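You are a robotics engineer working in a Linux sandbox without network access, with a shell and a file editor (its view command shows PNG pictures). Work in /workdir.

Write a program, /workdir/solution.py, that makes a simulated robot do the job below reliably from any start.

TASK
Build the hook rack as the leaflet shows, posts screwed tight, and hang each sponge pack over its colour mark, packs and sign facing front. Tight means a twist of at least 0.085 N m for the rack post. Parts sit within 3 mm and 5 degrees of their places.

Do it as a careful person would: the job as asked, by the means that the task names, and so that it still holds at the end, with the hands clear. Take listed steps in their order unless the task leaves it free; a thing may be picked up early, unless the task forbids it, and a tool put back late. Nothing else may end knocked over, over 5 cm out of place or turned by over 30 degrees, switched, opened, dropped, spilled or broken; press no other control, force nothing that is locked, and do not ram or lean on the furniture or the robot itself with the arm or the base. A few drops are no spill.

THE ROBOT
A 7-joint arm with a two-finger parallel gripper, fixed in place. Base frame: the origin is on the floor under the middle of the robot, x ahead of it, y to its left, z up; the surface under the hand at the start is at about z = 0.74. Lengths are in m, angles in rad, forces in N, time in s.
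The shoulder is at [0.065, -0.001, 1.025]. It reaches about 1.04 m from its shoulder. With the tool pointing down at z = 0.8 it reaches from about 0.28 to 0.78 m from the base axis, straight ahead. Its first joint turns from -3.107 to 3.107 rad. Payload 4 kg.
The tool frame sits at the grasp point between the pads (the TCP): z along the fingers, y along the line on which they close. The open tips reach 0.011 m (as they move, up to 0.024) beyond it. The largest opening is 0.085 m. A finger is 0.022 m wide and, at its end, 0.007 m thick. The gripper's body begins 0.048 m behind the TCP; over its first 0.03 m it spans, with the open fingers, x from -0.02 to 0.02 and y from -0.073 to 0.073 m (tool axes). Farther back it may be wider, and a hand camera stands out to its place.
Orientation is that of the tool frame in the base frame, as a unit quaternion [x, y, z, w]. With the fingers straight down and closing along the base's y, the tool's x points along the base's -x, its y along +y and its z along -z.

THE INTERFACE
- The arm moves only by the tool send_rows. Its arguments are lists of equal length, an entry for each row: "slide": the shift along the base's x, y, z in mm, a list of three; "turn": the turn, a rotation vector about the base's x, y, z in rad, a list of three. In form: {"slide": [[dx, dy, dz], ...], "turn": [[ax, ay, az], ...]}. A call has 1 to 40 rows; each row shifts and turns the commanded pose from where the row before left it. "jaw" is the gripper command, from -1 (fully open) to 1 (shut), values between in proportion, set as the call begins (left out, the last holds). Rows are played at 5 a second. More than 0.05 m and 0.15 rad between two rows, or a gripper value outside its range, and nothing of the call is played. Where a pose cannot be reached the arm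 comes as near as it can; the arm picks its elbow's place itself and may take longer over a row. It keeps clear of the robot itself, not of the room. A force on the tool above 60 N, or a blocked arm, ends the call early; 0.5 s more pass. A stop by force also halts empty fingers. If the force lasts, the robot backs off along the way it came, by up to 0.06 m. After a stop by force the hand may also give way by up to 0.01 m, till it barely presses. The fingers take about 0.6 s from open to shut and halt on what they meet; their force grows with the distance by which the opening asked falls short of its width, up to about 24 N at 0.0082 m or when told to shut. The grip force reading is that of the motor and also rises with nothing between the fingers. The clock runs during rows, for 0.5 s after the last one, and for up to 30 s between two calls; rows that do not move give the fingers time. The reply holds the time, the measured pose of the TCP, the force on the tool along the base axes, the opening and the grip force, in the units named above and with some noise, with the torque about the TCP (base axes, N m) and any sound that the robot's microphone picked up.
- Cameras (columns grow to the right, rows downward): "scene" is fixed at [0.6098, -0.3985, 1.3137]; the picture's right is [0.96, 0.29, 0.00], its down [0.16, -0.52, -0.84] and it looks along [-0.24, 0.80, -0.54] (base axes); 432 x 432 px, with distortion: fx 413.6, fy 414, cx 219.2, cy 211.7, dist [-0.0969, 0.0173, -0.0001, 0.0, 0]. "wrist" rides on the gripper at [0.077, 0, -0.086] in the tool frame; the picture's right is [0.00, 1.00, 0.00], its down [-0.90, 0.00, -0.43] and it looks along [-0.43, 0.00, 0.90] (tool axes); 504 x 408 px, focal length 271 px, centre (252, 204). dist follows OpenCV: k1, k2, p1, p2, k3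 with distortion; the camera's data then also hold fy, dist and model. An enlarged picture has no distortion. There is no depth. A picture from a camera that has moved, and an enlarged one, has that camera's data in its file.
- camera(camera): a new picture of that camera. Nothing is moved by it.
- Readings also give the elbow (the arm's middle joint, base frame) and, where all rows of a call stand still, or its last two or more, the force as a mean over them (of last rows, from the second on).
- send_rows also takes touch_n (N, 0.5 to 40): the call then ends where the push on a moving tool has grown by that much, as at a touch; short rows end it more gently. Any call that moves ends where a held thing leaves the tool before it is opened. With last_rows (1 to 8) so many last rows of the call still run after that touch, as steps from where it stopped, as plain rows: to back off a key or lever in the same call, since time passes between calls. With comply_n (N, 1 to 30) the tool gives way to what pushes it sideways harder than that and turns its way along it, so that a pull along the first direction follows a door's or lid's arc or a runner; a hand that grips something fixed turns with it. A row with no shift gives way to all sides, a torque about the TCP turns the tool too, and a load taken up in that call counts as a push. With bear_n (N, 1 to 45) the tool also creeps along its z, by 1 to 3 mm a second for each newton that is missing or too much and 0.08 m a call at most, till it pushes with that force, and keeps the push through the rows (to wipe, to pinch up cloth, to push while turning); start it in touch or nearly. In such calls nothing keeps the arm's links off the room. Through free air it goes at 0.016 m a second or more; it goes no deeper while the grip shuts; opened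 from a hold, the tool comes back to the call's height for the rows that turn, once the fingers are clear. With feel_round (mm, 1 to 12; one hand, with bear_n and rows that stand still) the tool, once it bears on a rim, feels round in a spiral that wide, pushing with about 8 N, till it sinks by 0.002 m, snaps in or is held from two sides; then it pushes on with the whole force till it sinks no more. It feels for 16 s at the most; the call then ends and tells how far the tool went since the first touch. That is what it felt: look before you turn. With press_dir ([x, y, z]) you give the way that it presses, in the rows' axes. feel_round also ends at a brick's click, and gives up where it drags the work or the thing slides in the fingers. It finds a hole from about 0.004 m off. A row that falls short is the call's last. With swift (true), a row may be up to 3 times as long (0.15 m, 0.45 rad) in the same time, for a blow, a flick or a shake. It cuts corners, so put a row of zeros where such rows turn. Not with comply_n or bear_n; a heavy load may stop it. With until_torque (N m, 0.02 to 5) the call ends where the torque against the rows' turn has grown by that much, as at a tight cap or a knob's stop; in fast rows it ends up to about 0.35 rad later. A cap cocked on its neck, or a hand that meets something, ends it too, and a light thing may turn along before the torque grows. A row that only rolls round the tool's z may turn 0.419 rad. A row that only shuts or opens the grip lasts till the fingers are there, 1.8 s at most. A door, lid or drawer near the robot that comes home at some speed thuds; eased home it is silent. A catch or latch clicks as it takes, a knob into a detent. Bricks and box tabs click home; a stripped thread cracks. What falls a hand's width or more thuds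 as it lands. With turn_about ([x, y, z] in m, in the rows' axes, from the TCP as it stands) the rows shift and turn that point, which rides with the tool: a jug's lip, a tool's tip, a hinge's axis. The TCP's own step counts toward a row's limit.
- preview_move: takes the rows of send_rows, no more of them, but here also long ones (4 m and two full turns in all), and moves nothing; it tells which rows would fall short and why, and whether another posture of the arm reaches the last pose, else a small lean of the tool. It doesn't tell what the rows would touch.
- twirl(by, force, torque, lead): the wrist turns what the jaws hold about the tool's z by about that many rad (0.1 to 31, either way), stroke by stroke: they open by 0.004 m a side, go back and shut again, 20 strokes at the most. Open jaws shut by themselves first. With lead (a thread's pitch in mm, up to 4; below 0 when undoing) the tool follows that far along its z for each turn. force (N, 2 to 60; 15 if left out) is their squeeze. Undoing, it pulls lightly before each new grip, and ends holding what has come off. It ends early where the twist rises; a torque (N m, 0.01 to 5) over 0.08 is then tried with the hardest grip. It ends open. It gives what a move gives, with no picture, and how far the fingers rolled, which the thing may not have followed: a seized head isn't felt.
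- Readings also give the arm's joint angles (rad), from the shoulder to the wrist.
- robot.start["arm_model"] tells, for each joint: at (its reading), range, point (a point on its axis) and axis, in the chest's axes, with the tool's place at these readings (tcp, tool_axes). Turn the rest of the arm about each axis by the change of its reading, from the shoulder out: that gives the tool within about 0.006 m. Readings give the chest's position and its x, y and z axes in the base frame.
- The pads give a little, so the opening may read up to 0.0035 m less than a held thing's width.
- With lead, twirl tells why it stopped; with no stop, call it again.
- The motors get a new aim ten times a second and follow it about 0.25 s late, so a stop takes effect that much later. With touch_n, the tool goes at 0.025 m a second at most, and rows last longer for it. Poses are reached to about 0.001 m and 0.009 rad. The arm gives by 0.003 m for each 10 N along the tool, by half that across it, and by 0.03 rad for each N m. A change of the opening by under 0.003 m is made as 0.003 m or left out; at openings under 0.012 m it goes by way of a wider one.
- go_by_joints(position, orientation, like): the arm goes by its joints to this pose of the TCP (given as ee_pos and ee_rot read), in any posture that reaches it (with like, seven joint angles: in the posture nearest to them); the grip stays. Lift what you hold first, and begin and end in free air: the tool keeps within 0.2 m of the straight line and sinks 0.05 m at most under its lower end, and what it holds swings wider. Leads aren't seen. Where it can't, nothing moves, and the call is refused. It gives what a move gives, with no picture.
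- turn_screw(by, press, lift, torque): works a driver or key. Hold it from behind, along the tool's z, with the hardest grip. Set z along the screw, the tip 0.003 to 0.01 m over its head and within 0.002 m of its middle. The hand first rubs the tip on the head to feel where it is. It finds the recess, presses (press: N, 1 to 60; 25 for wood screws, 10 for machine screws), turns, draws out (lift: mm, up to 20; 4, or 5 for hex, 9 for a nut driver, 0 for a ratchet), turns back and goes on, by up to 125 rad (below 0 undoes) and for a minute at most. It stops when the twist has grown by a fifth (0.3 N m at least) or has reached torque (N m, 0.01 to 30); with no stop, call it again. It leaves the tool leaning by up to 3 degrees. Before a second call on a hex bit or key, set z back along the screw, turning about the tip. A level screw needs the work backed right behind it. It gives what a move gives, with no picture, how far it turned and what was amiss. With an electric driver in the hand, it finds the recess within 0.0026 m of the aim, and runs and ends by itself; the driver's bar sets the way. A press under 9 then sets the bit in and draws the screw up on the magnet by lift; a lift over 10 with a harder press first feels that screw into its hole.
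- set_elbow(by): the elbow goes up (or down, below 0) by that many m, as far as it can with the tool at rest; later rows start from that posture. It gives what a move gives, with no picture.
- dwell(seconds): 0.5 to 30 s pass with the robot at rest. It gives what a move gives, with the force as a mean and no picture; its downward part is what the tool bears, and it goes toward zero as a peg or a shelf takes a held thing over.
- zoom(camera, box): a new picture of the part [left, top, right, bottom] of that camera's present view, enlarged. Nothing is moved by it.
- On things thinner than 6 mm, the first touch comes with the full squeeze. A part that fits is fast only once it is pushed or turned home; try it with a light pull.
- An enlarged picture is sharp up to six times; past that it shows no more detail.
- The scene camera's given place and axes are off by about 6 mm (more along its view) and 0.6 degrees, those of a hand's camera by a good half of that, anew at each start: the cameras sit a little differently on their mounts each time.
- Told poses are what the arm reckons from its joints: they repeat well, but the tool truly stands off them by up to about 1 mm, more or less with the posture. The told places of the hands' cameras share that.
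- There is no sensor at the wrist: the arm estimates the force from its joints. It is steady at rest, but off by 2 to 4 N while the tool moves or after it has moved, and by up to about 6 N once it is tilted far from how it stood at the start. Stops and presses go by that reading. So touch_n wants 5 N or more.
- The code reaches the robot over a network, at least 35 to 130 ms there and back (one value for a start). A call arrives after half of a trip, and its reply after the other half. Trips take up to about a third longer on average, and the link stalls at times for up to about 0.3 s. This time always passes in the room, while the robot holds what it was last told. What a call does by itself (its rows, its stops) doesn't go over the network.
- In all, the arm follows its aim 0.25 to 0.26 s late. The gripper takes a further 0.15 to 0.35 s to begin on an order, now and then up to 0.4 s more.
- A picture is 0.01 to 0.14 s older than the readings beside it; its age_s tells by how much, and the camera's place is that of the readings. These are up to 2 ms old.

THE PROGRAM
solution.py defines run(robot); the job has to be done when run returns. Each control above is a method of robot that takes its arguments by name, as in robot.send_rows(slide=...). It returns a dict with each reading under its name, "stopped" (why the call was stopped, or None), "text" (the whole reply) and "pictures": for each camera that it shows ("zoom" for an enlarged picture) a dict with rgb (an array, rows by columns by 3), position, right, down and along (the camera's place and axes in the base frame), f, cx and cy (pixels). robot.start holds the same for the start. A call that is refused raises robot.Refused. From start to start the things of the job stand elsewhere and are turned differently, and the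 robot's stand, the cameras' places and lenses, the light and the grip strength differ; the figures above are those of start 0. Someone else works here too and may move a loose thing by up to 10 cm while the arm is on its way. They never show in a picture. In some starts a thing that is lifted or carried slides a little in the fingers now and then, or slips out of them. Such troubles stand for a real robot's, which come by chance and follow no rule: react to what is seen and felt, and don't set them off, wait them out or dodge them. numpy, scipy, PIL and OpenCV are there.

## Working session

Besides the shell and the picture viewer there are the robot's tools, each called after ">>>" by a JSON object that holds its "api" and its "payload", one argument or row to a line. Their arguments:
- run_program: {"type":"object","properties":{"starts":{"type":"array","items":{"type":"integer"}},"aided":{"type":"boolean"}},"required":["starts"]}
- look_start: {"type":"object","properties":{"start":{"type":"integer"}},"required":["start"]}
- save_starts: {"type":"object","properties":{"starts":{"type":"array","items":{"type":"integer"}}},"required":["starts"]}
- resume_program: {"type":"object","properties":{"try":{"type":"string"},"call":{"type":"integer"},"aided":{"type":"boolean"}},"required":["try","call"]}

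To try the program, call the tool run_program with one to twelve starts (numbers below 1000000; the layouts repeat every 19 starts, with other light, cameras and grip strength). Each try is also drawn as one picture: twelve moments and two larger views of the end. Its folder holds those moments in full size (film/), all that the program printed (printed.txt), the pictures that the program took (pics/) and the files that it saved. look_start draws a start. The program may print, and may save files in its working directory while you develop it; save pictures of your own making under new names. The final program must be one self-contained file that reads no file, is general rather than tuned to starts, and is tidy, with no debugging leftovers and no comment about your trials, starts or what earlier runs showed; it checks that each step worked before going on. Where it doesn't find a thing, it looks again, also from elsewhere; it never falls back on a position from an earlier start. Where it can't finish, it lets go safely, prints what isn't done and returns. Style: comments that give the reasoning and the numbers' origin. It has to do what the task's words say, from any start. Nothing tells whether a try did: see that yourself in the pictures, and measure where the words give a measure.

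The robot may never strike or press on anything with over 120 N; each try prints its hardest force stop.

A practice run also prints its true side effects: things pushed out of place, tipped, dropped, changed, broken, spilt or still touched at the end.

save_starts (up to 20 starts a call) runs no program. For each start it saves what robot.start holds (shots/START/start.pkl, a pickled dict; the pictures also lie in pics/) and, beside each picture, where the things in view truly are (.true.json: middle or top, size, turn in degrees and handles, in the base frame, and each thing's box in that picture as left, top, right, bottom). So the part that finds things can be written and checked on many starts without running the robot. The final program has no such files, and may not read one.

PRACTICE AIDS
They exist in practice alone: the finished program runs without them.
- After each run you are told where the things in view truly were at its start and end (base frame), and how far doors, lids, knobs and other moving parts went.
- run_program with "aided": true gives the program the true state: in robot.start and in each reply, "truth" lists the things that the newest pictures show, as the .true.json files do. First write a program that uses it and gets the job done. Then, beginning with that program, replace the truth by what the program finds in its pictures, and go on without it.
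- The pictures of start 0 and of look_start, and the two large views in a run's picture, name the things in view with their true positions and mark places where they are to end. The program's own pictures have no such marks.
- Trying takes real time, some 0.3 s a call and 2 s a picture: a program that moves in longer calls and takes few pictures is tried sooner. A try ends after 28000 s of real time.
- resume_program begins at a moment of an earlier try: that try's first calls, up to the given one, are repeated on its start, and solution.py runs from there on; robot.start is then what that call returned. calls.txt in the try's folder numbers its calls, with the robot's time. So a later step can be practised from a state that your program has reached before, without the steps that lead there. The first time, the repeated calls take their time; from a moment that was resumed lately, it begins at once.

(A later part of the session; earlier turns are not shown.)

```bash
cd /workdir && sed -n 1,480p src/h_job.py
```

```text
# ---------------------------------------------------------------- the job

class Slot:
    """A place in the rack for one part, which comes down into it from a height.

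    The part is in once it is no more than slack short of its place. hook is the slot of what a pack hangs on.
    """

    def __init__(self, name, kind, place, height, slack, hook=None):
        self.name, self.kind, self.place, self.height, self.slack, self.hook = name, kind, place, height, slack, hook
        self.offers = PACK_OFFERS if kind is PACKS else OFFERS


# Where a part won't go on, it is offered again this far aside (mm, mm, degrees), as the fits are close.
OFFERS = [shift(x, y) @ turn(Z * yaw * DEG) for x, y, yaw in (
    (0, 0, 0), (0, 0.8, 0), (0, -0.8, 0), (1.3, 0, 0), (-1.3, 0, 0), (0, 0, 0.5), (0, 0, -0.5),
    (0, 1.8, 0), (0, -1.8, 0))]
# For a pack its hook is taken to dip and swivel by these degrees more than it was seen to.
PACK_OFFERS = [turn((dip * DEG, 0, yaw * DEG))
               for dip, yaw in ((0.4, 0), (2.4, 0), (-1.6, 0), (0.4, 2), (0.4, -2), (4.4, 0))]
BAR_Y, BAR_Z = STUDS[0][1], PLATE + SHOULDER + 0.5
HOOKS_Z = BAR_Z + NOTCH_FLOOR + ROD_Z
SIDES = ("left", "middle", "right")
PACK_Y = -34.0  # the leaflet's view from above has the packs this far in front of the bar
# In the leaflet's order. Each part starts about 10 mm above whatever it goes onto.
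# A post sinks onto its stud only as far as the thread's start, about 5 mm above the plate.
SLOTS = [Slot(f"{side} post", POSTS, shift(x, y, PLATE), 22, 7.5) for side, (x, y) in zip(SIDES[::2], STUDS)]
SLOTS += [Slot("bar", BARS, shift(0, BAR_Y, BAR_Z), 47, 5)]
SLOTS += [Slot(f"{side} hook", HOOKS, shift(x, BAR_Y, BAR_Z + NOTCH_FLOOR), 32, 2.2) for side, x in zip(SIDES, MARKS)]
SLOTS += [Slot(f"{side} pack", PACKS, hook.place @ shift(0, PACK_Y, ROD_Z - 6 - HOLE_Z), 0, 4, hook)
          for side, hook in zip(SIDES, SLOTS[-3:])]
SLOTS += [Slot("sign", SIGNS, shift(0, BAR_Y, BAR_Z + BAR_HEIGHT), 29, 6)]
HOOK_SAG = 3 * DEG  # the play of its saddle lets a hook dip by this much
LEVELLING = [grip for x in (-35, 35) for grip in grips((x, 0, 6), Y, [0], 6, 0)]  # on the bar, between the hooks
DRAW = 2.5      # the rings' play of 0.7 mm, and what the arm gives under about 3 N
OVERTILT = DEG  # about what the pads give under the packs' leverage
PRESS = 14      # N: with what a part is pushed home; the pads hold about twice that
SHOVING = 8     # the opening with which a part is pushed: a broad front, with no gap for a hook's saddle
RELEASE = 8     # how much wider than a part the fingers open to let it go
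TWIST = 0.15    # N m: well over the 0.085 asked for, as the wrist only estimates it
REACH = 695     # how far from its first axis the arm can hold a post upright over a stud
SETBACKS = 8    # the job is given up after so many in a row


class Job:
    def __init__(self, robot):
        self.robot, self.arm = robot, Arm(robot)
        self.scene, self.mark_colours, self.surveyed = None, None, False
        self.held, self.grip, self.hold = None, None, None  # the part, how it is held, its pose in the tool
        self.setbacks = 0

    # ------------------------------------------------------------ getting about

    def body(self):
        shape = hand(round(self.arm.opening))
        return shape + self.held.kind.shape.moved(self.hold) if self.held else shape

    def play(self, poses, **options):
        stopped = self.arm.play(poses, **options)
        if stopped:
            raise Trouble(f"the arm stopped: {stopped}")

    def move(self, goal, speed=20, **options):
        self.play(glide(self.arm.tool, goal, speed), **options)

    def ways(self, start, goal, clear, lent=0.4):
        """Clear ways up, across and down between two poses, the lowest first, as the arguments for each leg's glide.

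        A part is rather carried round things than high over them, as long as it stays over the table.
        """
        arm = self.arm

        def raised(T, height, upright):
            T = pose((*T[:2, 3], max(T[2, 3], height)), tool_axes(tool_yaw(T)) if upright else T[:3, :3])
            return T if arm.strain(T) < 1.5 else arm.within_reach(T, T[:3, 3])

        lowest, halfway = max(start[2, 3], goal[2, 3]), (start + goal)[:3, 3] / 2
        aside = unit(np.cross((goal - start)[:3, 3], Z))
        bows = [by * aside for by in (0, 50, -50, 100, -100, 150, -150)
                if by == 0 or self.held and self.scene.on_table(halfway + by * aside)]
        for height, upright in [(0, False), *itertools.product(np.arange(lowest, max(lowest, 1100) + 90, 30), (0, 1))]:
            up, over = (raised(T, height, upright) if height else T for T in (start, goal))
            rise, fall = glide(start, up, 25), glide(over, goal, 25)
            spin = wrap(tool_yaw(over) - tool_yaw(up))
            turns = [(spin, 0), (spin - np.copysign(FULL, spin), 0), (spin, FULL), (spin, -FULL)]
            for turning, bow in itertools.product(turns, bows) if clear(rise + fall) else []:
                across = glide(up, over, 25, *turning, bow)
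                if arm.can_follow(rise + across + fall, lent) and clear(across):
                    yield [(start, up), (up, over, *turning, bow), (over, goal)]

    def exits(self, T, clear):
        """For a hand that is under something: poses back along its fingers, or aside, from which it can rise."""
        near = [T @ shift(z=-back) for back in (60, 120, 180)]
        near += [pose(by * heading(angle)) @ T for by in (40, 80, 130) for angle in np.arange(12) * FULL / 12]
        return list(itertools.islice((E for E in near if self.arm.strain(E) < np.inf
                                      and clear(glide(T, E, 15) + glide(E, shift(z=150) @ E, 25))), 2))

    def clear_way(self, goal, hazards=NOTHING):
        """The lowest way to a pose that passes well clear of everything, and of some further points; or None.

        If it can, it also leaves room for the held part to slide or swing down in the fingers.
        """
        here, body = self.arm.tool, self.body()
        points = np.vstack([self.scene.obstacles(self.held), hazards]) if self.scene else NOTHING
        ends = [(T[:3, 3], min(8, clearance(points, body, T) - 1.5)) for T in (here, goal)]
        if ends[1][1] < -0.5:
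            return None

        def roomy(T):
            # Near its ends a way may be as tight as they are.
            wanted = min(20, *(room + max(0, np.linalg.norm(T[:3, 3] - end) - 90) / 4 for end, room in ends))
            lower = min(sag, *(np.linalg.norm(T[:2, 3] - end[:2]) for end, _ in ends))
            return clearance(points, body, T) >= wanted and all(
                clearance(points, self.held.kind.shape, shift(z=-by) @ T @ self.hold) > 2
                for by in np.arange(lower, 10, -15))

        def clear(poses):
            return all(map(roomy, poses))

        for lent, sag in itertools.product((0, 0.4), (self.held.kind.sag, 0) if self.held else (0,)):
            for legs in self.ways(here, goal, clear, lent):
                return legs
        for start, end in list(itertools.product(*([T, *self.exits(T, clear)] for T in (here, goal))))[1:]:
            for legs in self.ways(start, end, clear):
                return [(here, start), *legs, (end, goal)]
        return None

    def travel(self, goal, hazards=NOTHING):
        """Go to a pose by a clear way. An empty arm whose joints have got stuck on it unwinds and goes again."""
        arm = self.arm
        for again in (False, True):
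            if (again or arm.flipped) and not self.held:
                LOG('flipped', arm.reply['joint angles'])
                arm.unwind()
            legs = self.clear_way(goal, hazards) or len(hazards) and self.clear_way(goal)
            if not legs:
                raise Trouble("there is no clear way for the hand")
            self.play([T for a, b, *more in legs for T in glide(a, b, 30 if self.held else 45, *more)])
            arm.raise_elbow()
            if self.held or arm.at(goal, 30, 0.3):
                return
            LOG('missed', (arm.tool - goal)[:3, 3], rotvec(arm.tool @ inv(goal)), arm.reply['joint angles'])

    def reach(self, goal):
        """Travel to a pose that has to be met closely."""
        arm = self.arm
        self.travel(goal)
        if not arm.at(goal, 2, 0.04):  # as when it set out pressing on something
            self.move(goal, 8, touch_n=10)
        if not arm.at(goal, 4, 0.04):
            LOG('missed', (arm.tool - goal)[:3, 3], rotvec(arm.tool @ inv(goal)), arm.reply['joint angles'])
            raise Trouble("the arm fell short of a pose")

    def look_from(self, point, out, aside, up, pitch=15, yaw=0):
        """Bring the camera to a place given from a point, as the robot faces it.

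        If there is no room or reach for that, it goes higher, and then nearer to the robot. The fingers
        open out of the picture only there, as they may not have the room where the hand comes from.
        """
        arm, hazards = self.arm, self.scene.hazards()
        azimuth, points = bearing(point - arm.shoulder), np.vstack([self.scene.obstacles(), hazards])
        for nearer, more in itertools.product((0, 70, 140, 210), range(0, 200, 20)):
            eye = point + (out - nearer) * heading(azimuth) + aside * heading(azimuth + HALF / 2) + (up + more) * Z
            T = arm.viewpoint(eye, azimuth + yaw * DEG, pitch)
            if arm.strain(T) < np.inf and clearance(points, hand(85), T) > 25:
                break
        else:
            raise Trouble("no room to look from")
        self.travel(T, hazards)
        if arm.opening < 80:
            arm.jaws(85)

    def round_the_rack(self):
        """Bring the camera to three places over the rack, one after the other."""
        for aside in (-110, 0, 110):
            yield self.look_from(apply(self.scene.base, (0, 0, BAR_Z - 20)), -90, aside, 230, 32)

    # ------------------------------------------------------------ finding things

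    def prepare(self):
        """Find the base, calibrate the camera on it, and survey the table."""
        arm = self.arm
        start = arm.azimuth(arm.tool)
        arm.unwind()
        arm.jaws(85)
        for radius, swing in itertools.product((520, 620, 430), (-20, -40, 0, -60, 20, -80, 40, 60)):
            azimuth = start + swing * DEG
            self.travel(arm.viewpoint(arm.shoulder * [1, 1, 0] + radius * heading(azimuth) + 1180 * Z, azimuth, 22))
            base = find_base(arm.picture())
            if base is not None:
                break
        else:
            raise Trouble("the base is nowhere to be seen")
        self.scene = scene = Scene(base)
        views, close = [], []
        # From this high the hand clears the posts, and on the robot's side it clears the leaflet.
        marks = apply(base, np.vstack(BASE.drawn)[:, :3])
        for out, aside, pitch, yaw in ((-130, 0, 25, 0), (-20, 150, 0, 80), (-20, -90, 35, 80), (60, 0, 0, 0),
                                       (-20, -150, 0, -80), (-20, 90, 35, -80)):
            self.look_from(marks.mean(0), out, aside, 320, pitch, yaw)
            views.append(arm.picture())
            close.append(arm.close_up(marks))
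        fingers = arm.close_up(apply(arm.tool, Shape(pads(arm.opening)).corners))
        arm.mount, scene.base, score = calibrate(close, fingers, base)
        LOG('mount', arm.mount[:3, 3], rotvec(arm.mount) * 1000, desc(scene.base), score)
        if score < 0.5:
            raise Trouble("the camera's calibration doesn't fit")
        for view in views:
            view.remount(arm.mount)
        scene.table_colour = table_colour(views, scene.base)
        self.mark_colours = [hue(views, apply(scene.base, circle((x, MARK_Y, PLATE), 6)[:, :3])) for x in MARKS]
        self.survey(views)
        self.surveyed = True

    def survey(self, views=(), shift_by=0):
        """Look over the whole table; shift_by moves the viewpoints, to see past what hid something."""
        scene, views = self.scene, list(views)
        centre = scene.base[:3, 3]
        for out, aside, pitch in ((20, 280, 18), (20, 0, 18), (20, -280, 18),
                                  (-190, -260, 20), (-190, 0, 15), (-190, 260, 20)):
            self.look_from(centre, out + shift_by / 2, aside + shift_by, 400, pitch)
            views.append(self.arm.mosaic())
        middle = pose((*centre[:2], TABLE)) @ turn(Z * bearing(centre - self.arm.shoulder)) @ shift(x=-30)
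        half = (340, 520)
        if scene.leaflet is None:
            field = Field(views, middle, half, scene.table_colour, 4)
            field.explain(BASE, scene.base, flat=True)
            guess = field.search(LEAFLET_FOOT, turn(-Z * 135 * DEG), 1, HALF / 2)[0]  # it faces the robot
            scene.leaflet = fit(LEAFLET_FOOT, guess, views, (5, 5, 0.5, 0.3, 0.3, 2), (4, 2, 1))[0]
        field = scene.take_stock(views, middle, half)
        scene.clutter = field.clutter()
        if scene.complete and not any(thing.doubtful for thing in scene.loose):
            scene.strangers = scene.clutter
        scene.note_ground(field.grid[field.top])

    def find_rack(self):
        """Look for the base again after it has moved."""
        arm, scene, views = self.arm, self.scene, []
        for aside in (-110, 110):
            self.look_from(scene.base[:3, 3], -60, aside, 400)
            views.append(arm.picture())
        for base in (B for B in map(find_base, views) if B is not None):
            scene.move_rack(pose((*base[:2, 3], scene.base[2, 3])) @ turn(Z * bearing(base[:3, 0])))
        scene.remeasure_rack(views, 3)
        self.survey(views)

    def close_ups(self, thing, extra=False):
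        """Whole and enlarged pictures of a thing, from its left and right."""
        arm, whole, close = self.arm, [], []
        side = np.sign(np.cross(thing.middle - arm.shoulder, arm.tool[:3, 3] - thing.middle)[2]) or 1
        for out, aside, pitch in [(-60, 90 * side, 15), (-60, -90 * side, 15)] + [(90, 0, 0)] * extra:
            self.look_from(thing.middle, out, aside, 220, pitch)
            whole.append(arm.picture())
            close.append(arm.close_up(thing.solid.corners))
        return whole, close

    def face(self, thing, views):
        """Tell a part's front from its back; if these views don't, by looking squarely at its faces."""
        arm, others = self.arm, self.scene.others(thing)
        thing.read_print(views, others)
        normal = apply(turn(-Z * bearing(thing.middle - arm.shoulder)), thing.pose[:3, 1])
        for out, aside, _ in sorted([170 * normal, -170 * normal], key=lambda v: v[0]):
            if not thing.faced:
                self.look_from(thing.middle, out, aside, 220, 15 - out / 7)
                thing.read_print([arm.close_up(thing.solid.corners)], others)

    def candidates(self, slot):
        """The loose parts that could go into a slot: first one that is at it, then upright and plain ones."""
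        things = [t for t in self.scene.loose if t.kind is slot.kind]
        if slot.kind is PACKS:
            wanted = MARKS.index(round(slot.place[0, 3]))
            things = [t for t in things if np.argmax(np.array(self.mark_colours) @ t.colour) == wanted]
        middle = apply(self.scene.base @ slot.place, slot.kind.middle)
        return sorted(things, key=lambda t: (t.snags, np.linalg.norm(t.middle - middle) > 45,
                                             t.pose[2, 2] < 0.9, -t.score))

    def nearly_in(self, thing, slot):
        off = inv(self.scene.base @ slot.place) @ thing.pose
        return (thing.kind is not POSTS and np.linalg.norm(off[:3, 3]) < 35
                and min(np.linalg.norm(rotvec(off @ turn(Z * spin))) for spin in thing.kind.spins) < 25 * DEG)

    def confirm(self, thing, again):
        """Measure a loose part closely. If it isn't there, search round its place. Tells whether it is known now."""
        scene = self.scene
        whole, close = self.close_ups(thing, extra=again)
        others = scene.others(thing)
        now = thing.remeasured(close, others, closely=True)
        LOG('close', thing.kind.name, desc(now.pose), round(now.score, 2), (now.middle - thing.middle))
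        # In an unusual pose fewer of its edges may show, so a second look asks for less.
        if now.score > (1, 0.85)[again] * thing.kind.sure and scene.possible(now) and not scene.scenery(now):
            thing.pose, thing.score, thing.strayed = now.pose, now.score, False
            if thing.kind is BARS:
                thing.read_notches(close, others)
            if not thing.faced:
                self.face(thing, close)
            return thing.faced
        scene.discard(thing)
        if again and thing.score > 0:
            scene.mirages.append(thing)
        self.search_round(thing.middle, whole)
        return False

    def search_round(self, point, views):
        patch = pose((*point[:2], TABLE)) @ turn(Z * bearing(point - self.arm.shoulder))
        self.scene.take_stock(views, patch, (170, 170), leaning=True)

    def hunt(self, attempt):
        """Look for missing parts in the rack and all over the table, and closely at whatever unknown thing is new."""
        views = [self.arm.picture() for _ in self.round_the_rack()] if self.scene.fitted else []
        self.survey(views, (0, 70, -70)[attempt % 3])
        self.check_doubts()
        for heap in self.scene.new_heaps():
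            if not self.scene.complete:
                self.search_round(heap, self.close_ups(Thing(PACKS, pose((*heap[:2], TABLE))), extra=True)[0])
        self.check_doubts()

    def locate(self, slot):
        """A loose part for a slot, measured closely just now."""
        self.scene.mirages.clear()
        for attempt in range(7):
            if not self.candidates(slot) or attempt == 4:
                self.hunt(attempt + self.setbacks)
            for thing in self.candidates(slot)[:1]:
                if self.confirm(thing, attempt > 0):
                    return thing
        raise Lost(f"no {slot.kind.name} is to be found")

    # ------------------------------------------------------------ planning a grip

    def route(self, slot, offer=np.eye(4)):
        """The poses through which a part goes into its slot."""
        place = self.scene.base @ slot.place
        if slot.kind is not PACKS:
            return [shift(z=slot.height) @ place @ offer, place @ offer]
        # The hole follows the hook's rod over its bent tip, and then sinks onto it. The rod dips
        # under the pack, which takes it 1 mm toward the bar.
        hook = self.scene.fitted.get(slot.hook.name, Thing(HOOKS, self.scene.base @ slot.hook.place)).pose @ offer
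        holes = apply(hook, [np.array(HOOK_TIP) - 26 * Y, np.array(HOOK_TIP) - 6 * Y, HOOK_TIP,
                             (0, BEND_Y, ROD_Z), (0, PACK_Y - 1, ROD_Z), (0, PACK_Y - 1, ROD_Z - 2.7)])
        return [pose(hole - HOLE_Z * Z, place[:3, :3]) for hole in holes]

    def ranked(self, tool, routes):
        """The routes that the arm can take a part along with the tool at that pose on it.

        The easiest come first, and those that end well away from the table's edge.
        """
        arm, costs = self.arm, []
        for route in routes:
            first, last = route[0] @ tool, route[-1] @ tool
            if last[2, 2] < 0.1:  # the hand doesn't come from below
                # A leaning hand rolls as it rises, so it needs room at the last joint.
                roll, lean = abs(arm.posture(last)[3]), 1 + last[2, 2]
                costs.append((max(map(arm.strain, (first, last, last @ shift(z=-LEAST_BACK))))
                              + roll / 5 + lean * (2 + 4 * max(0, roll - 2.5)), route))
        inland = self.scene.inland(np.array([route[-1][:3, 3] for _, route in costs]).reshape(-1, 3))
        return sorted(((cost + brink, route) for (cost, route), brink in zip(costs, 2.5 - inland.clip(0, 100) / 40)
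                       if cost < 8), key=lambda c: c[0])

    @staticmethod
    def first_clear(kind, tool, ranked, points, shut, opened):
        """The first of these routes that has room for the hand, also as it opens and draws back."""
        for cost, route in ranked[:40]:
            tools = [P @ tool for P in route]
            if (all(clearance(points, hand(round(shut)), T) > 1.5 for T in tools[::-1])
                    and all(clearance(points, hand(round(opened)), tools[-1] @ shift(z=-back)) > 2
                            for back in np.linspace(0, kind.back, 6))):
                return cost, route
        return np.inf, None

    def plan(self, thing, routes, fitting):
        """The easiest grip that takes a part from where it lies along one of the routes.

        Gives the grip, the part's pose as it is to be gripped, and the route; or None.
        """
        if not routes:
            return None
        kind, points = thing.kind, self.scene.obstacles(thing)
        spins = [turn(Z * spin) for spin in kind.spins]
        starts = [[thing.pose @ S] for S in spins]
        routes = [[P @ S for P in route] for route in routes for S in spins]
        options = []
        for grip in (grip for grip in kind.grips if grip.fits or not fitting):
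            cost, start = self.first_clear(kind, grip.take, self.ranked(grip.take, starts), points,
                                           grip.width, grip.gap)
            options.append((grip.cost + cost, grip, start))
        best, least = None, np.inf
        for cost, grip, start in sorted(options, key=lambda option: option[0]):
            if cost >= least - 0.3:  # no better one is to come, or hardly
                break
            more, route = self.first_clear(kind, grip.tool, self.ranked(grip.tool, routes), points,
                                           grip.width, grip.width + RELEASE)
            if cost + more < least:
                best, least = (grip, start[0], route), cost + more
        LOG('plan', kind.name, fitting, round(least, 2), best and (best[0].width, best[0].gap, best[0].take[:3, 2].round(2), np.array(self.arm.posture(best[1] @ best[0].take)), np.array(self.arm.posture(best[2][-1] @ best[0].tool))))
        return best

    def free_places(self, thing, rest, points):
        """For each turn about the vertical, the places on the table that are roomy and near, the best first."""
        scene, kind, origin = self.scene, thing.kind, self.arm.shoulder * [1, 1, 0] + TABLE * Z
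        azimuth, tree = bearing(scene.base[:3, 3] - origin), cKDTree(points[:, :2])
        spots = np.array([origin + radius * heading(azimuth + swing)
                          for radius in range(300, 660, 20) for swing in np.arange(-400, 400, 20) / radius])
        spots = spots[scene.on_table(spots)]
        # Should it slip or topple there, it is not to go over the table's edge.
        costs = np.linalg.norm(spots - thing.middle, axis=1) / 20 - scene.inland(spots).clip(0, 120) / 4
        outline = np.vstack([kind.shape.corners[::2], kind.shape.cloud[::len(kind.shape.cloud) // 50]])
        square = bearing(scene.leaflet[:3, 0]) - bearing(rest[:3, 0])  # a long part fits best along the table's edge
        for yaw in [0] if kind is POSTS and rest[2, 2] > 0.9 else square * kind.long + np.arange(12) * FULL / 12:
            turned = turn(Z * yaw) @ shift(*-apply(rest, kind.middle)[:2]) @ rest
            covered = (spots[:, None] + apply(turned, outline))[..., :2]
            room = tree.query(covered)[0].min(1).clip(0, 45) * scene.on_table(covered).all(1)
            chosen = []
            for i in np.argsort(costs - room):
                if room[i] > 12 and all(np.linalg.norm(spots[i] - other) > 45 for other in chosen):
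                    chosen.append(spots[i])
            yield [pose(spot) @ turned for spot in chosen[:30]]

    def places_at_posts(self, rest, points):
        """For each post, the poses all round it in which the sign leans on it like a ladder."""
        rest = turn(Z * HALF * (rest[1, 2] < 0)) @ rest
        gap = apply(rest, SIGN.corners)[:, 1].max() + 8.5  # from the post's axis; the shaft's radius is 7
        base = BASE.moved(self.scene.base)
        for post in (thing for thing in self.scene.fitted.values() if thing.kind is POSTS):
            places = [pose((*post.pose[:2, 3], TABLE)) @ turn(Z * yaw) @ shift(x, -gap) @ rest
                      for x in (-20, 20, -45, 45) for yaw in np.arange(36) * FULL / 36]
            yield [P for P in places if self.scene.on_table(apply(P, SIGN.corners)).all()
                   and clearance(points, SIGN, P) > 0.8 and base.distance(apply(P, SIGN.cloud)).min() > 0.8]

    def parking(self, thing, rest, onward, keep_free=(), strain=0.5):
        """Routes down to places on the table at which one of the onward grips takes the part with little strain."""
        arm, kind, points = self.arm, thing.kind, np.vstack([self.scene.obstacles(thing), *keep_free])
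        toppled = inv(rest) @ kind.rests[1][0] if kind is BARS and -0.8 < rest[2, 2] < -0.3 else np.eye(4)
        tools = [(toppled @ turn(Z * spin) @ grip.take, grip.gap) for grip in onward for spin in kind.spins]
        tools = [(tool, gap) for tool, gap in tools if (rest @ tool)[2, 2] < -0.55]

        def handy(P):
            return all(np.abs(apply(P - T, kind.shape.corners)).max() > 15 for T in thing.tried) and any(
                arm.strain(P @ tool) < strain and all(
                    clearance(points, hand(round(gap)), P @ tool @ shift(z=-back)) > 2.5
                    for back in (0, kind.back / 2, kind.back)) for tool, gap in tools)

        propped = kind is SIGNS and 0.5 < rest[2, 2] < 0.8
        lists = list(self.places_at_posts(rest, points) if propped else self.free_places(thing, rest, points))
        # A hook is let go just above the table, as the fingertips may reach lower than it does.
        return [[shift(z=25) @ P, shift(z=2.5 * (kind is HOOKS)) @ P] for places in lists
                for P in itertools.islice(filter(handy, places), 72 // len(lists))]

    def fitting_grips(self, thing, route):
        """The grips with which a part could go along a route, were it to lie right for them."""
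        kind, points = thing.kind, self.scene.obstacles(thing)
        routes = [[P @ turn(Z * spin) for P in route] for spin in kind.spins]
        return [grip for grip in kind.grips if grip.fits and self.first_clear(
            kind, grip.tool, self.ranked(grip.tool, routes), points, grip.width, grip.width + RELEASE)[1]]

    def rests(self, thing):
        """The ways to set a part down: upright if possible, else more so than it lies, else as it lies."""
        kind, as_it_lies = thing.kind, pose(axes=thing.pose[:3, :3])
        upright, *others = (rest for rest, _ in kind.rests)
        return [upright, *(rest for rest in others + kind.props if rest[2, 2] > thing.pose[2, 2] + 0.3),
                shift(z=-apply(as_it_lies, kind.shape.corners)[:, 2].min()) @ as_it_lies]

    # ------------------------------------------------------------ handling a part

    def squeeze(self):
        """The opening to ask for. A pack is a light carton: 4 mm under its width gives about 7 N."""
        return self.grip.width - 4 if self.held.kind is PACKS else 0

    def holding(self):
        return self.held is not None and self.squeeze() + 1.5 < self.arm.opening < self.grip.width + 3

    def by_pin(self):
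        """Whether a post has slid so far that the fingers have shut on its 8 mm pin."""
        return self.held.kind is POSTS and self.arm.opening < 11

    def pick(self, thing, grip, start):
        arm, kind = self.arm, thing.kind
        grip.cost += 0.5  # so that another grip gets its turn if this one keeps failing
        arm.jaws(grip.gap)
```

```bash
cd /workdir && sed -n 480,991p src/h_job.py
```

```text
        arm.jaws(grip.gap)
        self.reach(arm.drawn_back(start @ grip.take, kind.back))
        for back, speed in ((15, 10), (0, 4)):
            # The part may have been moved since it was last seen.
            view = arm.close_up(apply(start, kind.shape.corners))
            others = self.scene.others(thing)
            if len(view.edges(kind.shape, start, others)) > 30:  # else the fingers hide it
                start, score = fit(kind.shape, start, [view], (1.5, 1.5, 0.2, 0.1, 0.1, 1), (2, 1, 0.5), others)
                LOG('hover', back, desc(start), round(score, 2))
                if score < 0.65 * kind.sure:
                    raise Trouble(f"the {kind.name} isn't where it was")
            self.move(start @ grip.take @ shift(z=-back), speed, touch_n=8)
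        self.held, self.grip, self.hold = thing, grip, inv(grip.tool)
        arm.jaws(self.squeeze())
        LOG('closed', arm.opening, arm.reply['grasp_force'], arm.force)
        if not self.holding() or arm.opening < grip.width - 4:
            self.held = None
            arm.jaws(grip.gap)
            raise Trouble(f"the fingers didn't close on the {kind.name}")
        grip.cost -= 0.5

    def carry(self, P):
        """Lift the held part and take it to a pose.

        It may slide down on the way and would then strike things sideways, so it comes in from
        above, after another look at how it lies in the fingers.
        """
        arm, points = self.arm, self.scene.obstacles(self.held)
        lifts = [shift(z=by) @ arm.tool for by in (30, 20, 12)]  # less if it lies under the packs
        self.move(max(lifts, key=lambda T: clearance(points, self.body(), T) > 1), 8)
        self.measure_hold()
        if self.held.kind is SIGNS and np.linalg.norm((self.hold @ self.grip.tool)[:3, 3]) > 18:  # of the 30 mm gripped
            raise Trouble("the sign has slid nearly out of the fingers")
        above = shift(z=self.held.kind.sag) @ P @ inv(self.hold)
        above = above if arm.strain(above) < 1.5 else arm.within_reach(above, above[:3, 3])
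        if arm.strain(above) < 3 and clearance(points, self.body(), above) > 8:
            self.travel(above)
            self.measure_hold()
        self.reach(P @ inv(self.hold))

    def measure_hold(self, in_rack=False):
        """See how the part lies in the fingers now. In the rack other parts may hide it, which is no fault.

        Between flat pads it can only slide down and swivel. That matters, as one view tells little of depth.
        """
        arm, kind = self.arm, self.held.kind
        if not self.holding():
            raise Trouble(f"the {kind.name} has slipped out of the fingers")
        T = arm.tool @ self.hold
        view = arm.close_up(apply(T, kind.shape.corners))
        pads, closing = apply(arm.tool, (0, 0, fingertip(arm.opening) - 8)), arm.tool[:3, 1]
        axes = frame(closing, 0.05 * arm.tool[:3, 2] - Z)
        count = 5 if kind.long or self.by_pin() else 3  # these can move further without falling out
        if self.by_pin():
            T = shift(z=min(0, pads[2] - 8 - apply(T, Z * SHOULDER)[2])) @ T
        guesses = [pose(slide * axes[:, 1]) @ turn(closing * swivel * DEG, pads) @ T
                   for slide in (0, 4, 8, 14, 21)[:count] for swivel in (0, -5, 5, -11, 11)[:count]]
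        slack = (3 if self.by_pin() else 0.25, 3, 0.3, 0.5, 0.5, 4)
        if kind is SIGNS and self.grip.fits:
            # It is seen edge on, so how far it has slid is told by the size of its ring.
            ring = arm.close_up(apply(T, circle(near_ring(T, view.eye), 14)[:, :3]))
            T = best_fit(RIMS, guesses, [ring], (3, 20, 1, 2, 0.1, 0.1), (3, 1.5, 0.7, 0.3, 0.12), None, axes, pads)[0]
            guesses, slack = [T if in_rack else sight_through_ring(T, ring)], (0.1, 0.1, 0.3, 0.5, 0.5, 0.05)
        T, score = best_fit(kind.shape, guesses, [view], slack, (3, 1.5, 0.7, 0.4),
                            self.scene.others(self.held), axes, pads)
        D = inv(arm.tool) @ T @ self.grip.tool  #DBG
        LOG('hold', apply(D, Z * (fingertip(arm.opening) - 8)) - Z * (fingertip(arm.opening) - 8), rotvec(D) / DEG, round(score, 2))
        if score > 0.65 * kind.sure:
            self.hold = inv(arm.tool) @ T
        elif not in_rack:
            raise Trouble(f"the {kind.name} doesn't lie in the fingers as it should")
        self.held.pose = arm.tool @ self.hold
        return view

    def follow(self, route, force=7):
        """Take the held part slowly along a route, up to a touch. Gives the tool poses that it passed."""
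        arm = self.arm
        tools = [arm.tool] + [P @ inv(self.hold) for P in route]
        poses = [T for a, b in zip(tools, tools[1:]) for T in glide(a, b, 3)]
        arm.play(poses, touch_n=force)
        return poses[:1 + np.argmin([np.linalg.norm((T - arm.tool)[:3, 3]) for T in poses])]

    def let_go(self):
        arm, thing = self.arm, self.held
        thing.pose, self.held = arm.tool @ self.hold, None
        arm.jaws(self.grip.width + RELEASE)
        self.move(arm.drawn_back(arm.tool, thing.kind.back), 8)

    def set_down(self, route):
        """Lower the held part onto the table. The route's end is aimed past, as only a touch is sure."""
        self.measure_hold()
        end = shift(z=-0.5) @ route[-1]
        self.follow([route[0], end], 5)
        if (self.arm.tool @ self.hold - end)[2, 3] > 3:  # so early a touch may be the error of the force's estimate
            self.follow([end], 5)
        self.let_go()

    def park(self, thing, fitting=(), keep_free=()):
        """Move a part to a free place, for when it is in the way or no grip takes it straight to its slot.

        Best is a place from which one of the fitting grips takes it. Else it should be one from which it can
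        be turned further up, with the hand off the table and within 55 degrees of upright, or at worst 78.
        """
        rests = self.rests(thing)
        turning = [[grip for grip in thing.kind.grips if any(
            angle_between(T[:3, 2], -Z) < lean * DEG and clearance(NOTHING, hand(round(grip.width + RELEASE)), T) > 0
            for T in (shift(z=TABLE) @ rest @ grip.tool for rest in rests[:-1]))] for lean in (55, 78)]
        thing.tried.append(thing.pose)
        for strain, rest in itertools.product((0.5, 2.5), rests):
            for onward in (fitting, *turning):
                plan = onward and self.plan(thing, self.parking(thing, rest, onward, keep_free, strain), False)
                if plan:
                    grip, start, route = plan
                    self.pick(thing, grip, start)
                    self.carry(route[0])
                    thing.score = 1.0  # the first choice among its like from now on
                    self.set_down(route)
                    return True
        thing.snags += 1
        return False

    def shoves(self, thing, points):
        """The shifts along the table that bring a part further into the open, each with the room that it then has."""
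        scene, tall = self.scene, cKDTree(points[points[:, 2] > TABLE + 30, :2])
        in_the_way = points[points[:, 2] > thing.solid.corners[:, 2].min() + 6]
        farthest = max(REACH - 40, np.linalg.norm((thing.middle - self.arm.shoulder)[:2]))
        for angle in np.arange(16) * FULL / 16:
            most = max(35, tall.query(thing.middle[:2])[0])  # the upright hand needs 40 to 60 mm
            for length in range(10, 200, 10):
                way = length * heading(angle)
                T, middle = pose(way) @ thing.pose, thing.middle + way
                if (thing.kind.shape.distance(apply(inv(T), in_the_way)).min() < min(3, length / 10 - 2)
                        or scene.inland(middle) < min(20, scene.inland(thing.middle)) or most > 80
                        or np.linalg.norm((middle - self.arm.shoulder)[:2]) > farthest):
                    break
                room = tall.query(middle[:2])[0]
                if room > most + 15:
                    most = room
                    yield way, room

    def shove(self, thing):
        """Push or rake a part that no grip can get at into the open. Tells whether the hand has room for that."""
        arm, points, fingers = self.arm, self.scene.obstacles(thing), hand(SHOVING)
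        cloud = apply(thing.pose, thing.kind.shape.cloud)
        middle, height, everything, options = cloud.mean(0), np.ptp(cloud[:, 2]), np.vstack([points, cloud]), []
        level = cloud[:, 2].min() + np.clip(height / 4, 5, 10)  # low, so that it slides rather than tips
        ways = list(self.shoves(thing, points))
        for lean, swing, yaw in itertools.product((0, 15, 28, 40, 52, 65), *[np.arange(16) * FULL / 16] * 2):
            T = turn(heading(swing) * lean * DEG) @ pose(axes=tool_axes(yaw)) @ shift(z=-fingertip(SHOVING))
            T = pose((*middle[:2], level - apply(T, Shape(pads(SHOVING)).corners)[:, 2].min())) @ T
            if (lean or not swing) and arm.strain(T) < 3 and clearance(points, fingers, T) > 2:
                # The fingers should meet it squarely, with their flanks or their backs.
                options += [(arm.strain(T) + lean / 20 + np.linalg.norm(way) / 60 - min(room, 70) / 12
                             + abs(np.sin(2 * (yaw - bearing(way)))), way, T) for way, room in ways]
        for _, way, T in sorted(options, key=lambda option: option[0])[:1500]:
            behind = next(by for by in itertools.count(10, 4) 
                          if fingers.distance(apply(inv(T), cloud[::3] + by * unit(way))).min() > 3)
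            start = pose(-behind * unit(way)) @ T
            end, leave = pose(way + 4 * unit(way)) @ start, pose(way) @ start
            for over in (start, shift(z=height) @ start):
                inward, outward = [over @ shift(z=-60), over, start], [start, end, leave, leave @ shift(z=-60)]
                if all(arm.strain(P) < 3.5 and clearance(near, fingers, P) > 2
                       for near, stops in ((everything, inward[::-1]), (points, outward))
                       for a, b in zip(stops, stops[1:]) for P in glide(a, b, 15)):
                    LOG('shove', thing.kind.name, way @ self.scene.base[:3, :3], T[:3, 2] @ self.scene.base[:3, :3], np.array(arm.posture(T)))
                    self.push(thing, way, inward, outward)
                    return True
        return False

    def push(self, thing, way, inward, outward):
        arm = self.arm
        arm.jaws(SHOVING)
        self.reach(inward[0])
        thing.score, thing.snags = 0.0, 0  # it will have to be looked for
        for T in inward[1:]:
            self.move(T, 5, touch_n=8)
        thing.pose = pose(way) @ thing.pose
        for T in outward[1:]:
            self.move(T, 5, touch_n=8)

    def clear_round(self, points, within, without=None):
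        """Park the loose part that lies nearest to some points. Tells whether there was one, and it has gone."""
        thing = self.scene.neighbour(points, within, without)
        margin = [points[::len(points) // 30] + by * heading(angle)
                  for by in range(within - 12, 0, -40) for angle in np.arange(10) * FULL / 10]
        return thing is not None and (not self.confirm(thing, False) or self.park(thing, keep_free=[points, *margin]))

    def uncover(self, thing):
        """Take off and park the nearest bare hook above a part. Tells whether there was one."""
        scene = self.scene
        hooks = {slot.hook: scene.fitted[slot.hook.name]
                 for slot in self.undone() if slot.hook and slot.hook.name in scene.fitted}
        aside = {slot: np.linalg.norm((hook.middle - thing.middle)[:2])
                 for slot, hook in hooks.items() if not scene.neighbour(apply(hook.pose, HOOK.cloud), 8, None)}
        slot = min(aside, key=aside.get, default=None)
        if slot is None or aside[slot] > 100:
            return False
        scene.loose.append(scene.fitted.pop(slot.name))
        if self.confirm(hooks[slot], False):
            self.park(hooks[slot], self.fitting_grips(hooks[slot], self.route(slot)))
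        return True

    def free_hand(self):
        """Leave the hand empty and clear after a setback."""
        arm, thing = self.arm, self.held
        if self.holding():
            thing.pose = arm.tool @ self.hold
            if any(self.nearly_in(thing, slot) for slot in self.undone() if slot.kind is thing.kind is PACKS):
                return self.let_go()  # it is on its hook, which would come along
            tool, points = inv(self.hold), self.scene.obstacles(thing)
            for rest in self.rests(thing):
                routes = [[P @ turn(Z * spin) for P in route]
                          for route in self.parking(thing, rest, thing.kind.grips) for spin in thing.kind.spins]
                _, route = self.first_clear(thing.kind, tool, self.ranked(tool, routes), points,
                                            arm.opening, arm.opening + RELEASE)
                if route and self.clear_way(route[0] @ tool):
                    self.reach(route[0] @ tool)
                    break
            self.follow([shift(z=TABLE - arm.tool[2, 3]) @ arm.tool @ self.hold], 5)
            self.let_go()
            # It may have slid far in the fingers, so its height is better told by the table.
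            thing.pose = shift(z=TABLE - thing.solid.corners[:, 2].min()) @ thing.pose
            return
        if thing:  # it has dropped, most likely onto the table below
            T = arm.tool @ self.hold
            thing.pose = pose((*T[:2, 3], TABLE)) @ turn(Z * bearing(T[:3, 0])) @ thing.kind.rests[0][0]
            self.held, thing.faced, thing.score = None, not thing.kind.front, 0.0
            arm.jaws(self.grip.gap)
        arm.move(arm.drawn_back(arm.tool, 60), 10)
        if thing and any(np.linalg.norm((P - thing.pose)[:2, 3]) < 50 for P in self.scene.perches(thing.kind)):
            self.look_in_rack(thing)

    def look_in_rack(self, thing):
        """See whether the rack has caught a part that dropped over it."""
        scene, views = self.scene, [self.arm.picture() for _ in self.round_the_rack()]
        scene.loose.remove(thing)
        for found in scene.identify(views, thing.kind, 1, [(scene.perches(thing.kind), True)]):
            thing.pose = found.pose
        scene.loose.append(thing)

    def check_doubts(self):
        """Look closely at the parts that have dropped, or that matched only weakly from afar."""
        for _ in range(5):
            doubtful = [t for t in self.scene.loose if t.kind.holds and t.doubtful]
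            if doubtful:
                self.confirm(min(doubtful, key=lambda thing: thing.score), True)

    def regain(self):
        """Find all loose parts again, before the hand comes near one unawares."""
        self.check_doubts()
        if not self.scene.complete:
            self.hunt(self.setbacks)

    # ------------------------------------------------------------ fitting a part

    def farthest_stud(self, base):
        return max(np.linalg.norm((apply(base, (*stud, 0)) - self.arm.shoulder)[:2]) for stud in STUDS)

    def fetch_base(self):
        """Draw the base nearer, by as little as lets the upright hand reach over both studs with ease."""
        arm, scene = self.arm, self.scene
        # Two fingertips behind its far edge steer it like a wheelbarrow.
        far = np.sign((scene.base[:3, 3] - arm.shoulder) @ scene.base[:3, 1])
        goals = [scene.base @ turn(Z * yaw * DEG / 2) @ shift(y=-far * way) @ turn(Z * yaw * DEG / 2)
                 for way in range(10, 47, 4) for yaw in sorted(range(-12, 13, 2), key=abs)]
        goal = min(goals, key=lambda B: max(self.farthest_stud(B), REACH - 30))
        for _ in range(4):
            self.clear_round(apply(goal, BASE.cloud), 12)
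        if scene.neighbour(apply(goal, BASE.cloud), 3, None):
            raise Trouble("a part lies in the base's way")
        arm.jaws(70)
        points = scene.obstacles()
        tips = (0, far * (BASE.corners[:, 1].max() + 11), 3)  # half a finger's width behind the edge
        tools = [pose(tips, frame(turn(X * far * lean * DEG)[:3, :3] @ -Z, side * X)) @ shift(z=-fingertip(70))
                 for lean in (0, 6, 12, 18) for side in (1, -1)]
        behind = scene.base @ shift(y=far * 8)
        tool = min(tools, key=lambda T: arm.strain(shift(z=30) @ behind @ T) + abs(arm.posture(behind @ T)[3]) / 5
                   + 9 * (clearance(points, hand(70), behind @ T) < 1))
        self.reach(shift(z=30) @ behind @ tool)
        self.move(behind @ tool, 4, touch_n=8)
        # It takes up to 20 N to slide the base.
        arm.play(glide(arm.tool, scene.base @ tool, 3) + glide(scene.base @ tool, goal @ tool, 3), touch_n=36)
        scene.adrift = True
        self.move(pose(far * 6 * goal[:3, 1]) @ arm.tool, 4)
        self.move(shift(z=30) @ arm.tool, 10)
        self.find_rack()
        if self.farthest_stud(scene.base) > REACH:
            raise Trouble("the base is still too far away")

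    def install(self, slot):
        scene = self.scene
        # A hook lies loose on the bar, so it may have moved since it was fitted.
        if slot.hook and not self.check(slot.hook, self.close_ups(scene.fitted[slot.hook.name])[1], 1.6):
            raise Trouble(f"the {slot.hook.name} is no longer in its place")
        for _ in range(10):
            thing = self.locate(slot)
            # A part that is on already, but not in its place, needs only the route's last step.
            first = -2 if self.nearly_in(thing, slot) else 0
            route = self.route(slot)[first:]
            here, *way = (apply(P, thing.kind.shape.cloud[::4]) for P in [thing.pose, *route])
            if self.clear_round(np.vstack(way), 4, thing):  # another part lies in its way
                continue
            due = slot is self.undone()[0]  # else hooks have come off to get at it, and go on again first
            plan = due and self.plan(thing, [route], True)
            if plan:
                break
            # It may have to be set down better, or the hand may be hemmed in at either end.
            if self.park(thing, self.fitting_grips(thing, route)):
                if not due:
                    return
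            elif not (self.uncover(thing) or self.clear_round(here, 60, thing)
                      or self.clear_round(np.vstack(way), 30, thing) or self.shove(thing)
                      or self.clear_round(here, 140, thing)):
                raise Trouble(f"there is no way to grip the {thing.kind.name}")
        else:
            raise Trouble(f"no grip takes the {thing.kind.name} to its place")
        grip, start, route = plan
        spin = inv(self.route(slot)[-1]) @ route[-1]
        self.pick(thing, grip, start)
        if first:
            self.follow(route[:1], 14)
        else:
            self.carry(route[0])
        self.insert(slot, first, spin)
        self.let_go()
        scene.loose.remove(thing)
        thing.pose, scene.fitted[slot.name] = self.route(slot)[-1], thing
        whole, close = self.close_ups(thing, extra=slot.kind.long)  # views from along an edge don't tell its height
        scene.remeasure_rack(whole, 2)
        if not self.check(slot, close):
            raise Trouble(f"the {slot.name} isn't in its place")

    def insert(self, slot, first, spin):
        """Bring the held part from the start of its route into its slot."""
        arm = self.arm

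        def short_of(P):
            if not self.holding():
                return 0.0  # it may well have dropped into its place, which the check will show
            if slot.kind.long and arm.opening > self.grip.width + 1.2:
                return np.inf  # it levers the fingers apart: a ring has run down beside its pin
            felt = np.linalg.norm((arm.tool @ offered - P)[:3, 3])
            if slot.kind is POSTS and felt < slot.slack:
                return felt  # it is pushed along its length, so unlike the others it can't have swung aside
            hold = self.hold
            self.measure_hold(in_rack=True)
            if self.hold is hold and not first:
                return np.inf  # it wasn't recognised, so it has struck something and swung far
            seen = np.linalg.norm((arm.tool @ self.hold - P)[:3, 3])
            # If the sign's far ring stands on its pin, the near one swings down as though all had slid home.
            return max(felt, seen) if slot.kind is SIGNS else seen

        for offer in slot.offers:
            view = self.measure_hold(in_rack=bool(first))
            self.scene.remeasure_rack([view, arm.picture()], 1)
            route = [P @ spin for P in self.route(slot, offer)[first:]]
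            offered, passed = self.hold, self.follow(route)
            short = short_of(route[-1])
            LOG('short', round(short, 2), np.linalg.norm((arm.tool - route[-1] @ inv(self.hold))[:3, 3]).round(2), arm.force, arm.opening)
            # One that is on but rubs is pushed home, and rings always are.
            if (slot.kind.long or short > slot.slack) and short < slot.height - 15 and self.holding():
                self.follow([shift(z=-3) @ route[-1]], PRESS)
                short = short_of(route[-1])
                LOG('pushed', round(short, 2), arm.force, arm.opening)
            if short < slot.slack and (slot.kind is not POSTS or self.screw(shift(z=short) @ route[-1])):
                return
            arm.play(passed[::-1])
        raise Trouble(f"the {slot.name} won't go on")

    def level_bar(self):
        """Right the bar, which the packs have tipped by the play of its rings, some 4 degrees.

        The fingers reach down past the sign, square the bar between their pads and draw it to the
        front. That takes up the play, so the rings lean on the pins and can't tip again.
        """
        arm, scene = self.arm, self.scene
        bar, gap = scene.fitted["bar"], 22
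        points = scene.obstacles(bar)
        tool = min((bar.pose @ grip.tool for grip in LEVELLING),
                   key=lambda T: arm.strain(T) + abs(arm.posture(T)[3]) / 5
                   + 9 * (clearance(points, hand(gap), T) < 1.5))
        above = shift(z=80) @ tool  # the sign's top is 70 mm above the bar's foot
        above = arm.within_reach(above, apply(above, Z * fingertip(gap)))
        arm.jaws(gap)
        self.reach(above)
        self.move(tool, 5, touch_n=8)
        arm.jaws(0)
        F, width = arm.force @ scene.base[:3, :3], arm.opening  #DBG
        past_square = turn(-scene.base[:3, 0] * OVERTILT, bar.pose[:3, 3])
        self.move(pose(-DRAW * scene.base[:3, 1]) @ past_square @ tool, 1.5)
        LOG('level', F.round(1), (arm.force @ scene.base[:3, :3]).round(1), width, arm.opening)
        arm.jaws(gap)
        self.move(tool, 5)
        self.move(above, 8)

    def screw(self, P):
        """Screw down the held post, which stands on its stud at that pose. Tells whether it came tight."""
        arm = self.arm
        start = arm.tool  #DBG
        if self.by_pin() or angle_between(arm.tool[:3, 2], -Z) > 2.5 * DEG:  # the hand has to turn about its axis
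            arm.jaws(self.grip.gap)
            self.move(P @ self.grip.tool, 4, touch_n=8)
            self.hold = inv(self.grip.tool)
            LOG('regrip')
        for _ in range(3):  # the thread has about seven turns, and a call makes about four
            stopped = arm.note(self.robot.twirl(by=31, force=20, torque=TWIST, lead=1.25))
            LOG("twirl", arm.reply["time_s"], round(start[2, 3] - arm.tool[2, 3], 2), arm.reply["torque"], arm.reply["text"].split("chest axes")[1][54:].replace("\n", "; "))
            if stopped:
                return True
        arm.jaws(0)
        return False

    def in_place(self, slot, views, margin):
        """Whether the views show a fitted part in its place. Gives that, and the part as measured."""
        scene, thing = self.scene, self.scene.fitted[slot.name]
        place = scene.base @ slot.place @ turn(X * HOOK_SAG * (slot.kind is HOOKS))
        others = scene.others(thing)
        fits = [thing.remeasured(views, others, closely=True)]
        if slot.kind.long:  # one ring may have missed, and stand on its pin (4 degrees) or beside it (3 degrees)
            missed = [thing.pose @ turn(angles * DEG, x * X) for x, _ in STUDS
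                      for angles in (np.sign(x) * 4 * Y, 3 * Z, -3 * Z)]
            fits += [Thing(slot.kind, T).remeasured(views, others, leaning=True) for T in missed]
        now = max(fits, key=lambda found: found.score + 0.03 * (found is fits[0]))
        off = now.middle - apply(place, slot.kind.middle)
        turned = (angle_between(now.pose[:3, 2], Z) if slot.kind is POSTS
                  else np.linalg.norm(rotvec(inv(place) @ now.pose)))
        D = inv(place) @ now.pose  #DBG
        LOG('CHECK', slot.name, off @ place[:3, :3], rotvec(D) / DEG, round(np.linalg.norm(off), 1), round(now.score, 2), self.arm.reply['time_s'])
        # A little inside the 3 mm and 5 degrees that are allowed. Heights are harder to measure from above.
        return (now.score > 0.8 * slot.kind.sure / margin and np.hypot(*off[:2]) < 2.6 * margin
                and abs(off[2]) < 3 * margin and turned < 4.4 * DEG * margin), now

    def check(self, slot, views, margin=1.0):
        """Measure a fitted part. If a second look also shows it out of place, it counts as loose again."""
        scene, thing = self.scene, self.scene.fitted[slot.name]
        hangs = slot.kind in (HOOKS, PACKS)
        # Bar and sign have been felt to sit on their pins, whose play is finer than what pictures tell.
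        margin = 2.0 if slot.kind.long else max(margin, 1.2 * (slot.kind is POSTS))
        good, now = self.in_place(slot, views, margin)
        if not good:
            good, now = self.in_place(slot, self.close_ups(thing, extra=True)[1], margin)
        if hangs or not good:
            thing.pose, thing.score = now.pose, now.score
        if not good:
            scene.loose.append(scene.fitted.pop(slot.name))
        return good

    def inspect(self):
        """Look the finished rack over, as later steps may have upset earlier ones."""
        scene = self.scene
        corners = np.vstack([thing.solid.corners for thing in scene.fitted.values()])
        views = [self.arm.close_up(corners) for _ in self.round_the_rack()]
        scene.remeasure_rack(views, 1)
        # The parts now hide each other, so they are measured less finely than when they were fitted.
        # Posts and bar hardly show at all, but what they carry vouches for them.
        upset = [slot.name for slot in SLOTS if slot.kind not in (POSTS, BARS)
                 and not self.check(slot, views, 1.25 if slot.kind is PACKS else 1.6)]
        if upset:
            if "sign" in scene.fitted:  # it may be in the way, and it goes on last again
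                scene.loose.append(scene.fitted.pop("sign"))
            raise Trouble(f"no longer in place: {', '.join(upset)}")

    def finish(self):
        """Level the bar and look the rack over, until the hooks dip by clearly less than the 5 degrees allowed."""
        for limit in (4.0, 4.0, 4.3, 4.5):
            self.level_bar()
            self.inspect()
            dips = [np.arcsin(thing.pose[2, 1]) for thing in self.scene.fitted.values() if thing.kind is HOOKS]
            LOG('DIP', round(np.median(dips) / DEG, 2))
            if np.median(dips) < limit * DEG:
                return
        raise Trouble("the hooks dip too far")

    def undone(self):
        return [slot for slot in SLOTS if not self.scene or slot.name not in self.scene.fitted]

    def build(self):
        """Do the job, starting afresh from the first open step after each setback. Tells whether it is done."""
        most, last = 0, self.setbacks  # the most parts that were fitted yet, and the count of setbacks by then
        while self.setbacks < last + SETBACKS:
            try:
                if self.setbacks:
                    self.free_hand()
                if not self.surveyed:
                    self.prepare()
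                if self.scene.adrift:
                    self.find_rack()
                self.regain()
                if not self.scene.fitted and self.farthest_stud(self.scene.base) > REACH:
                    self.fetch_base()
                while self.undone():
                    SNAP(self, SLOTS.index(self.undone()[0]))
                    self.install(self.undone()[0])
                    if len(self.scene.fitted) > most:
                        most, last = len(self.scene.fitted), self.setbacks
                self.finish()
                return True
            except (Trouble, self.robot.Refused, ValueError) as trouble:  # the last: too little was seen to go by
                LOG('TROUBLE', trouble, _tb.format_exc() if isinstance(trouble, ValueError) else [f.name for f in _tb.extract_tb(trouble.__traceback__)][1:])
                print("Setback:", trouble)
                self.setbacks += 4 if isinstance(trouble, Lost) else 1
        return False

    def give_up(self):
        """Let go and lift the hand clear. If no free place is found, a part is set down right where it is."""
        arm = self.arm
        with suppress(Trouble, self.robot.Refused, ValueError):
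            self.free_hand()
        if self.holding():
            arm.move(shift(z=TABLE - arm.tool[2, 3]) @ arm.tool, 5, touch_n=5)
            arm.jaws(self.grip.width + RELEASE)
        arm.move(shift(z=max(0, HIGH - arm.tool[2, 3])) @ arm.tool, 5, touch_n=15)
```

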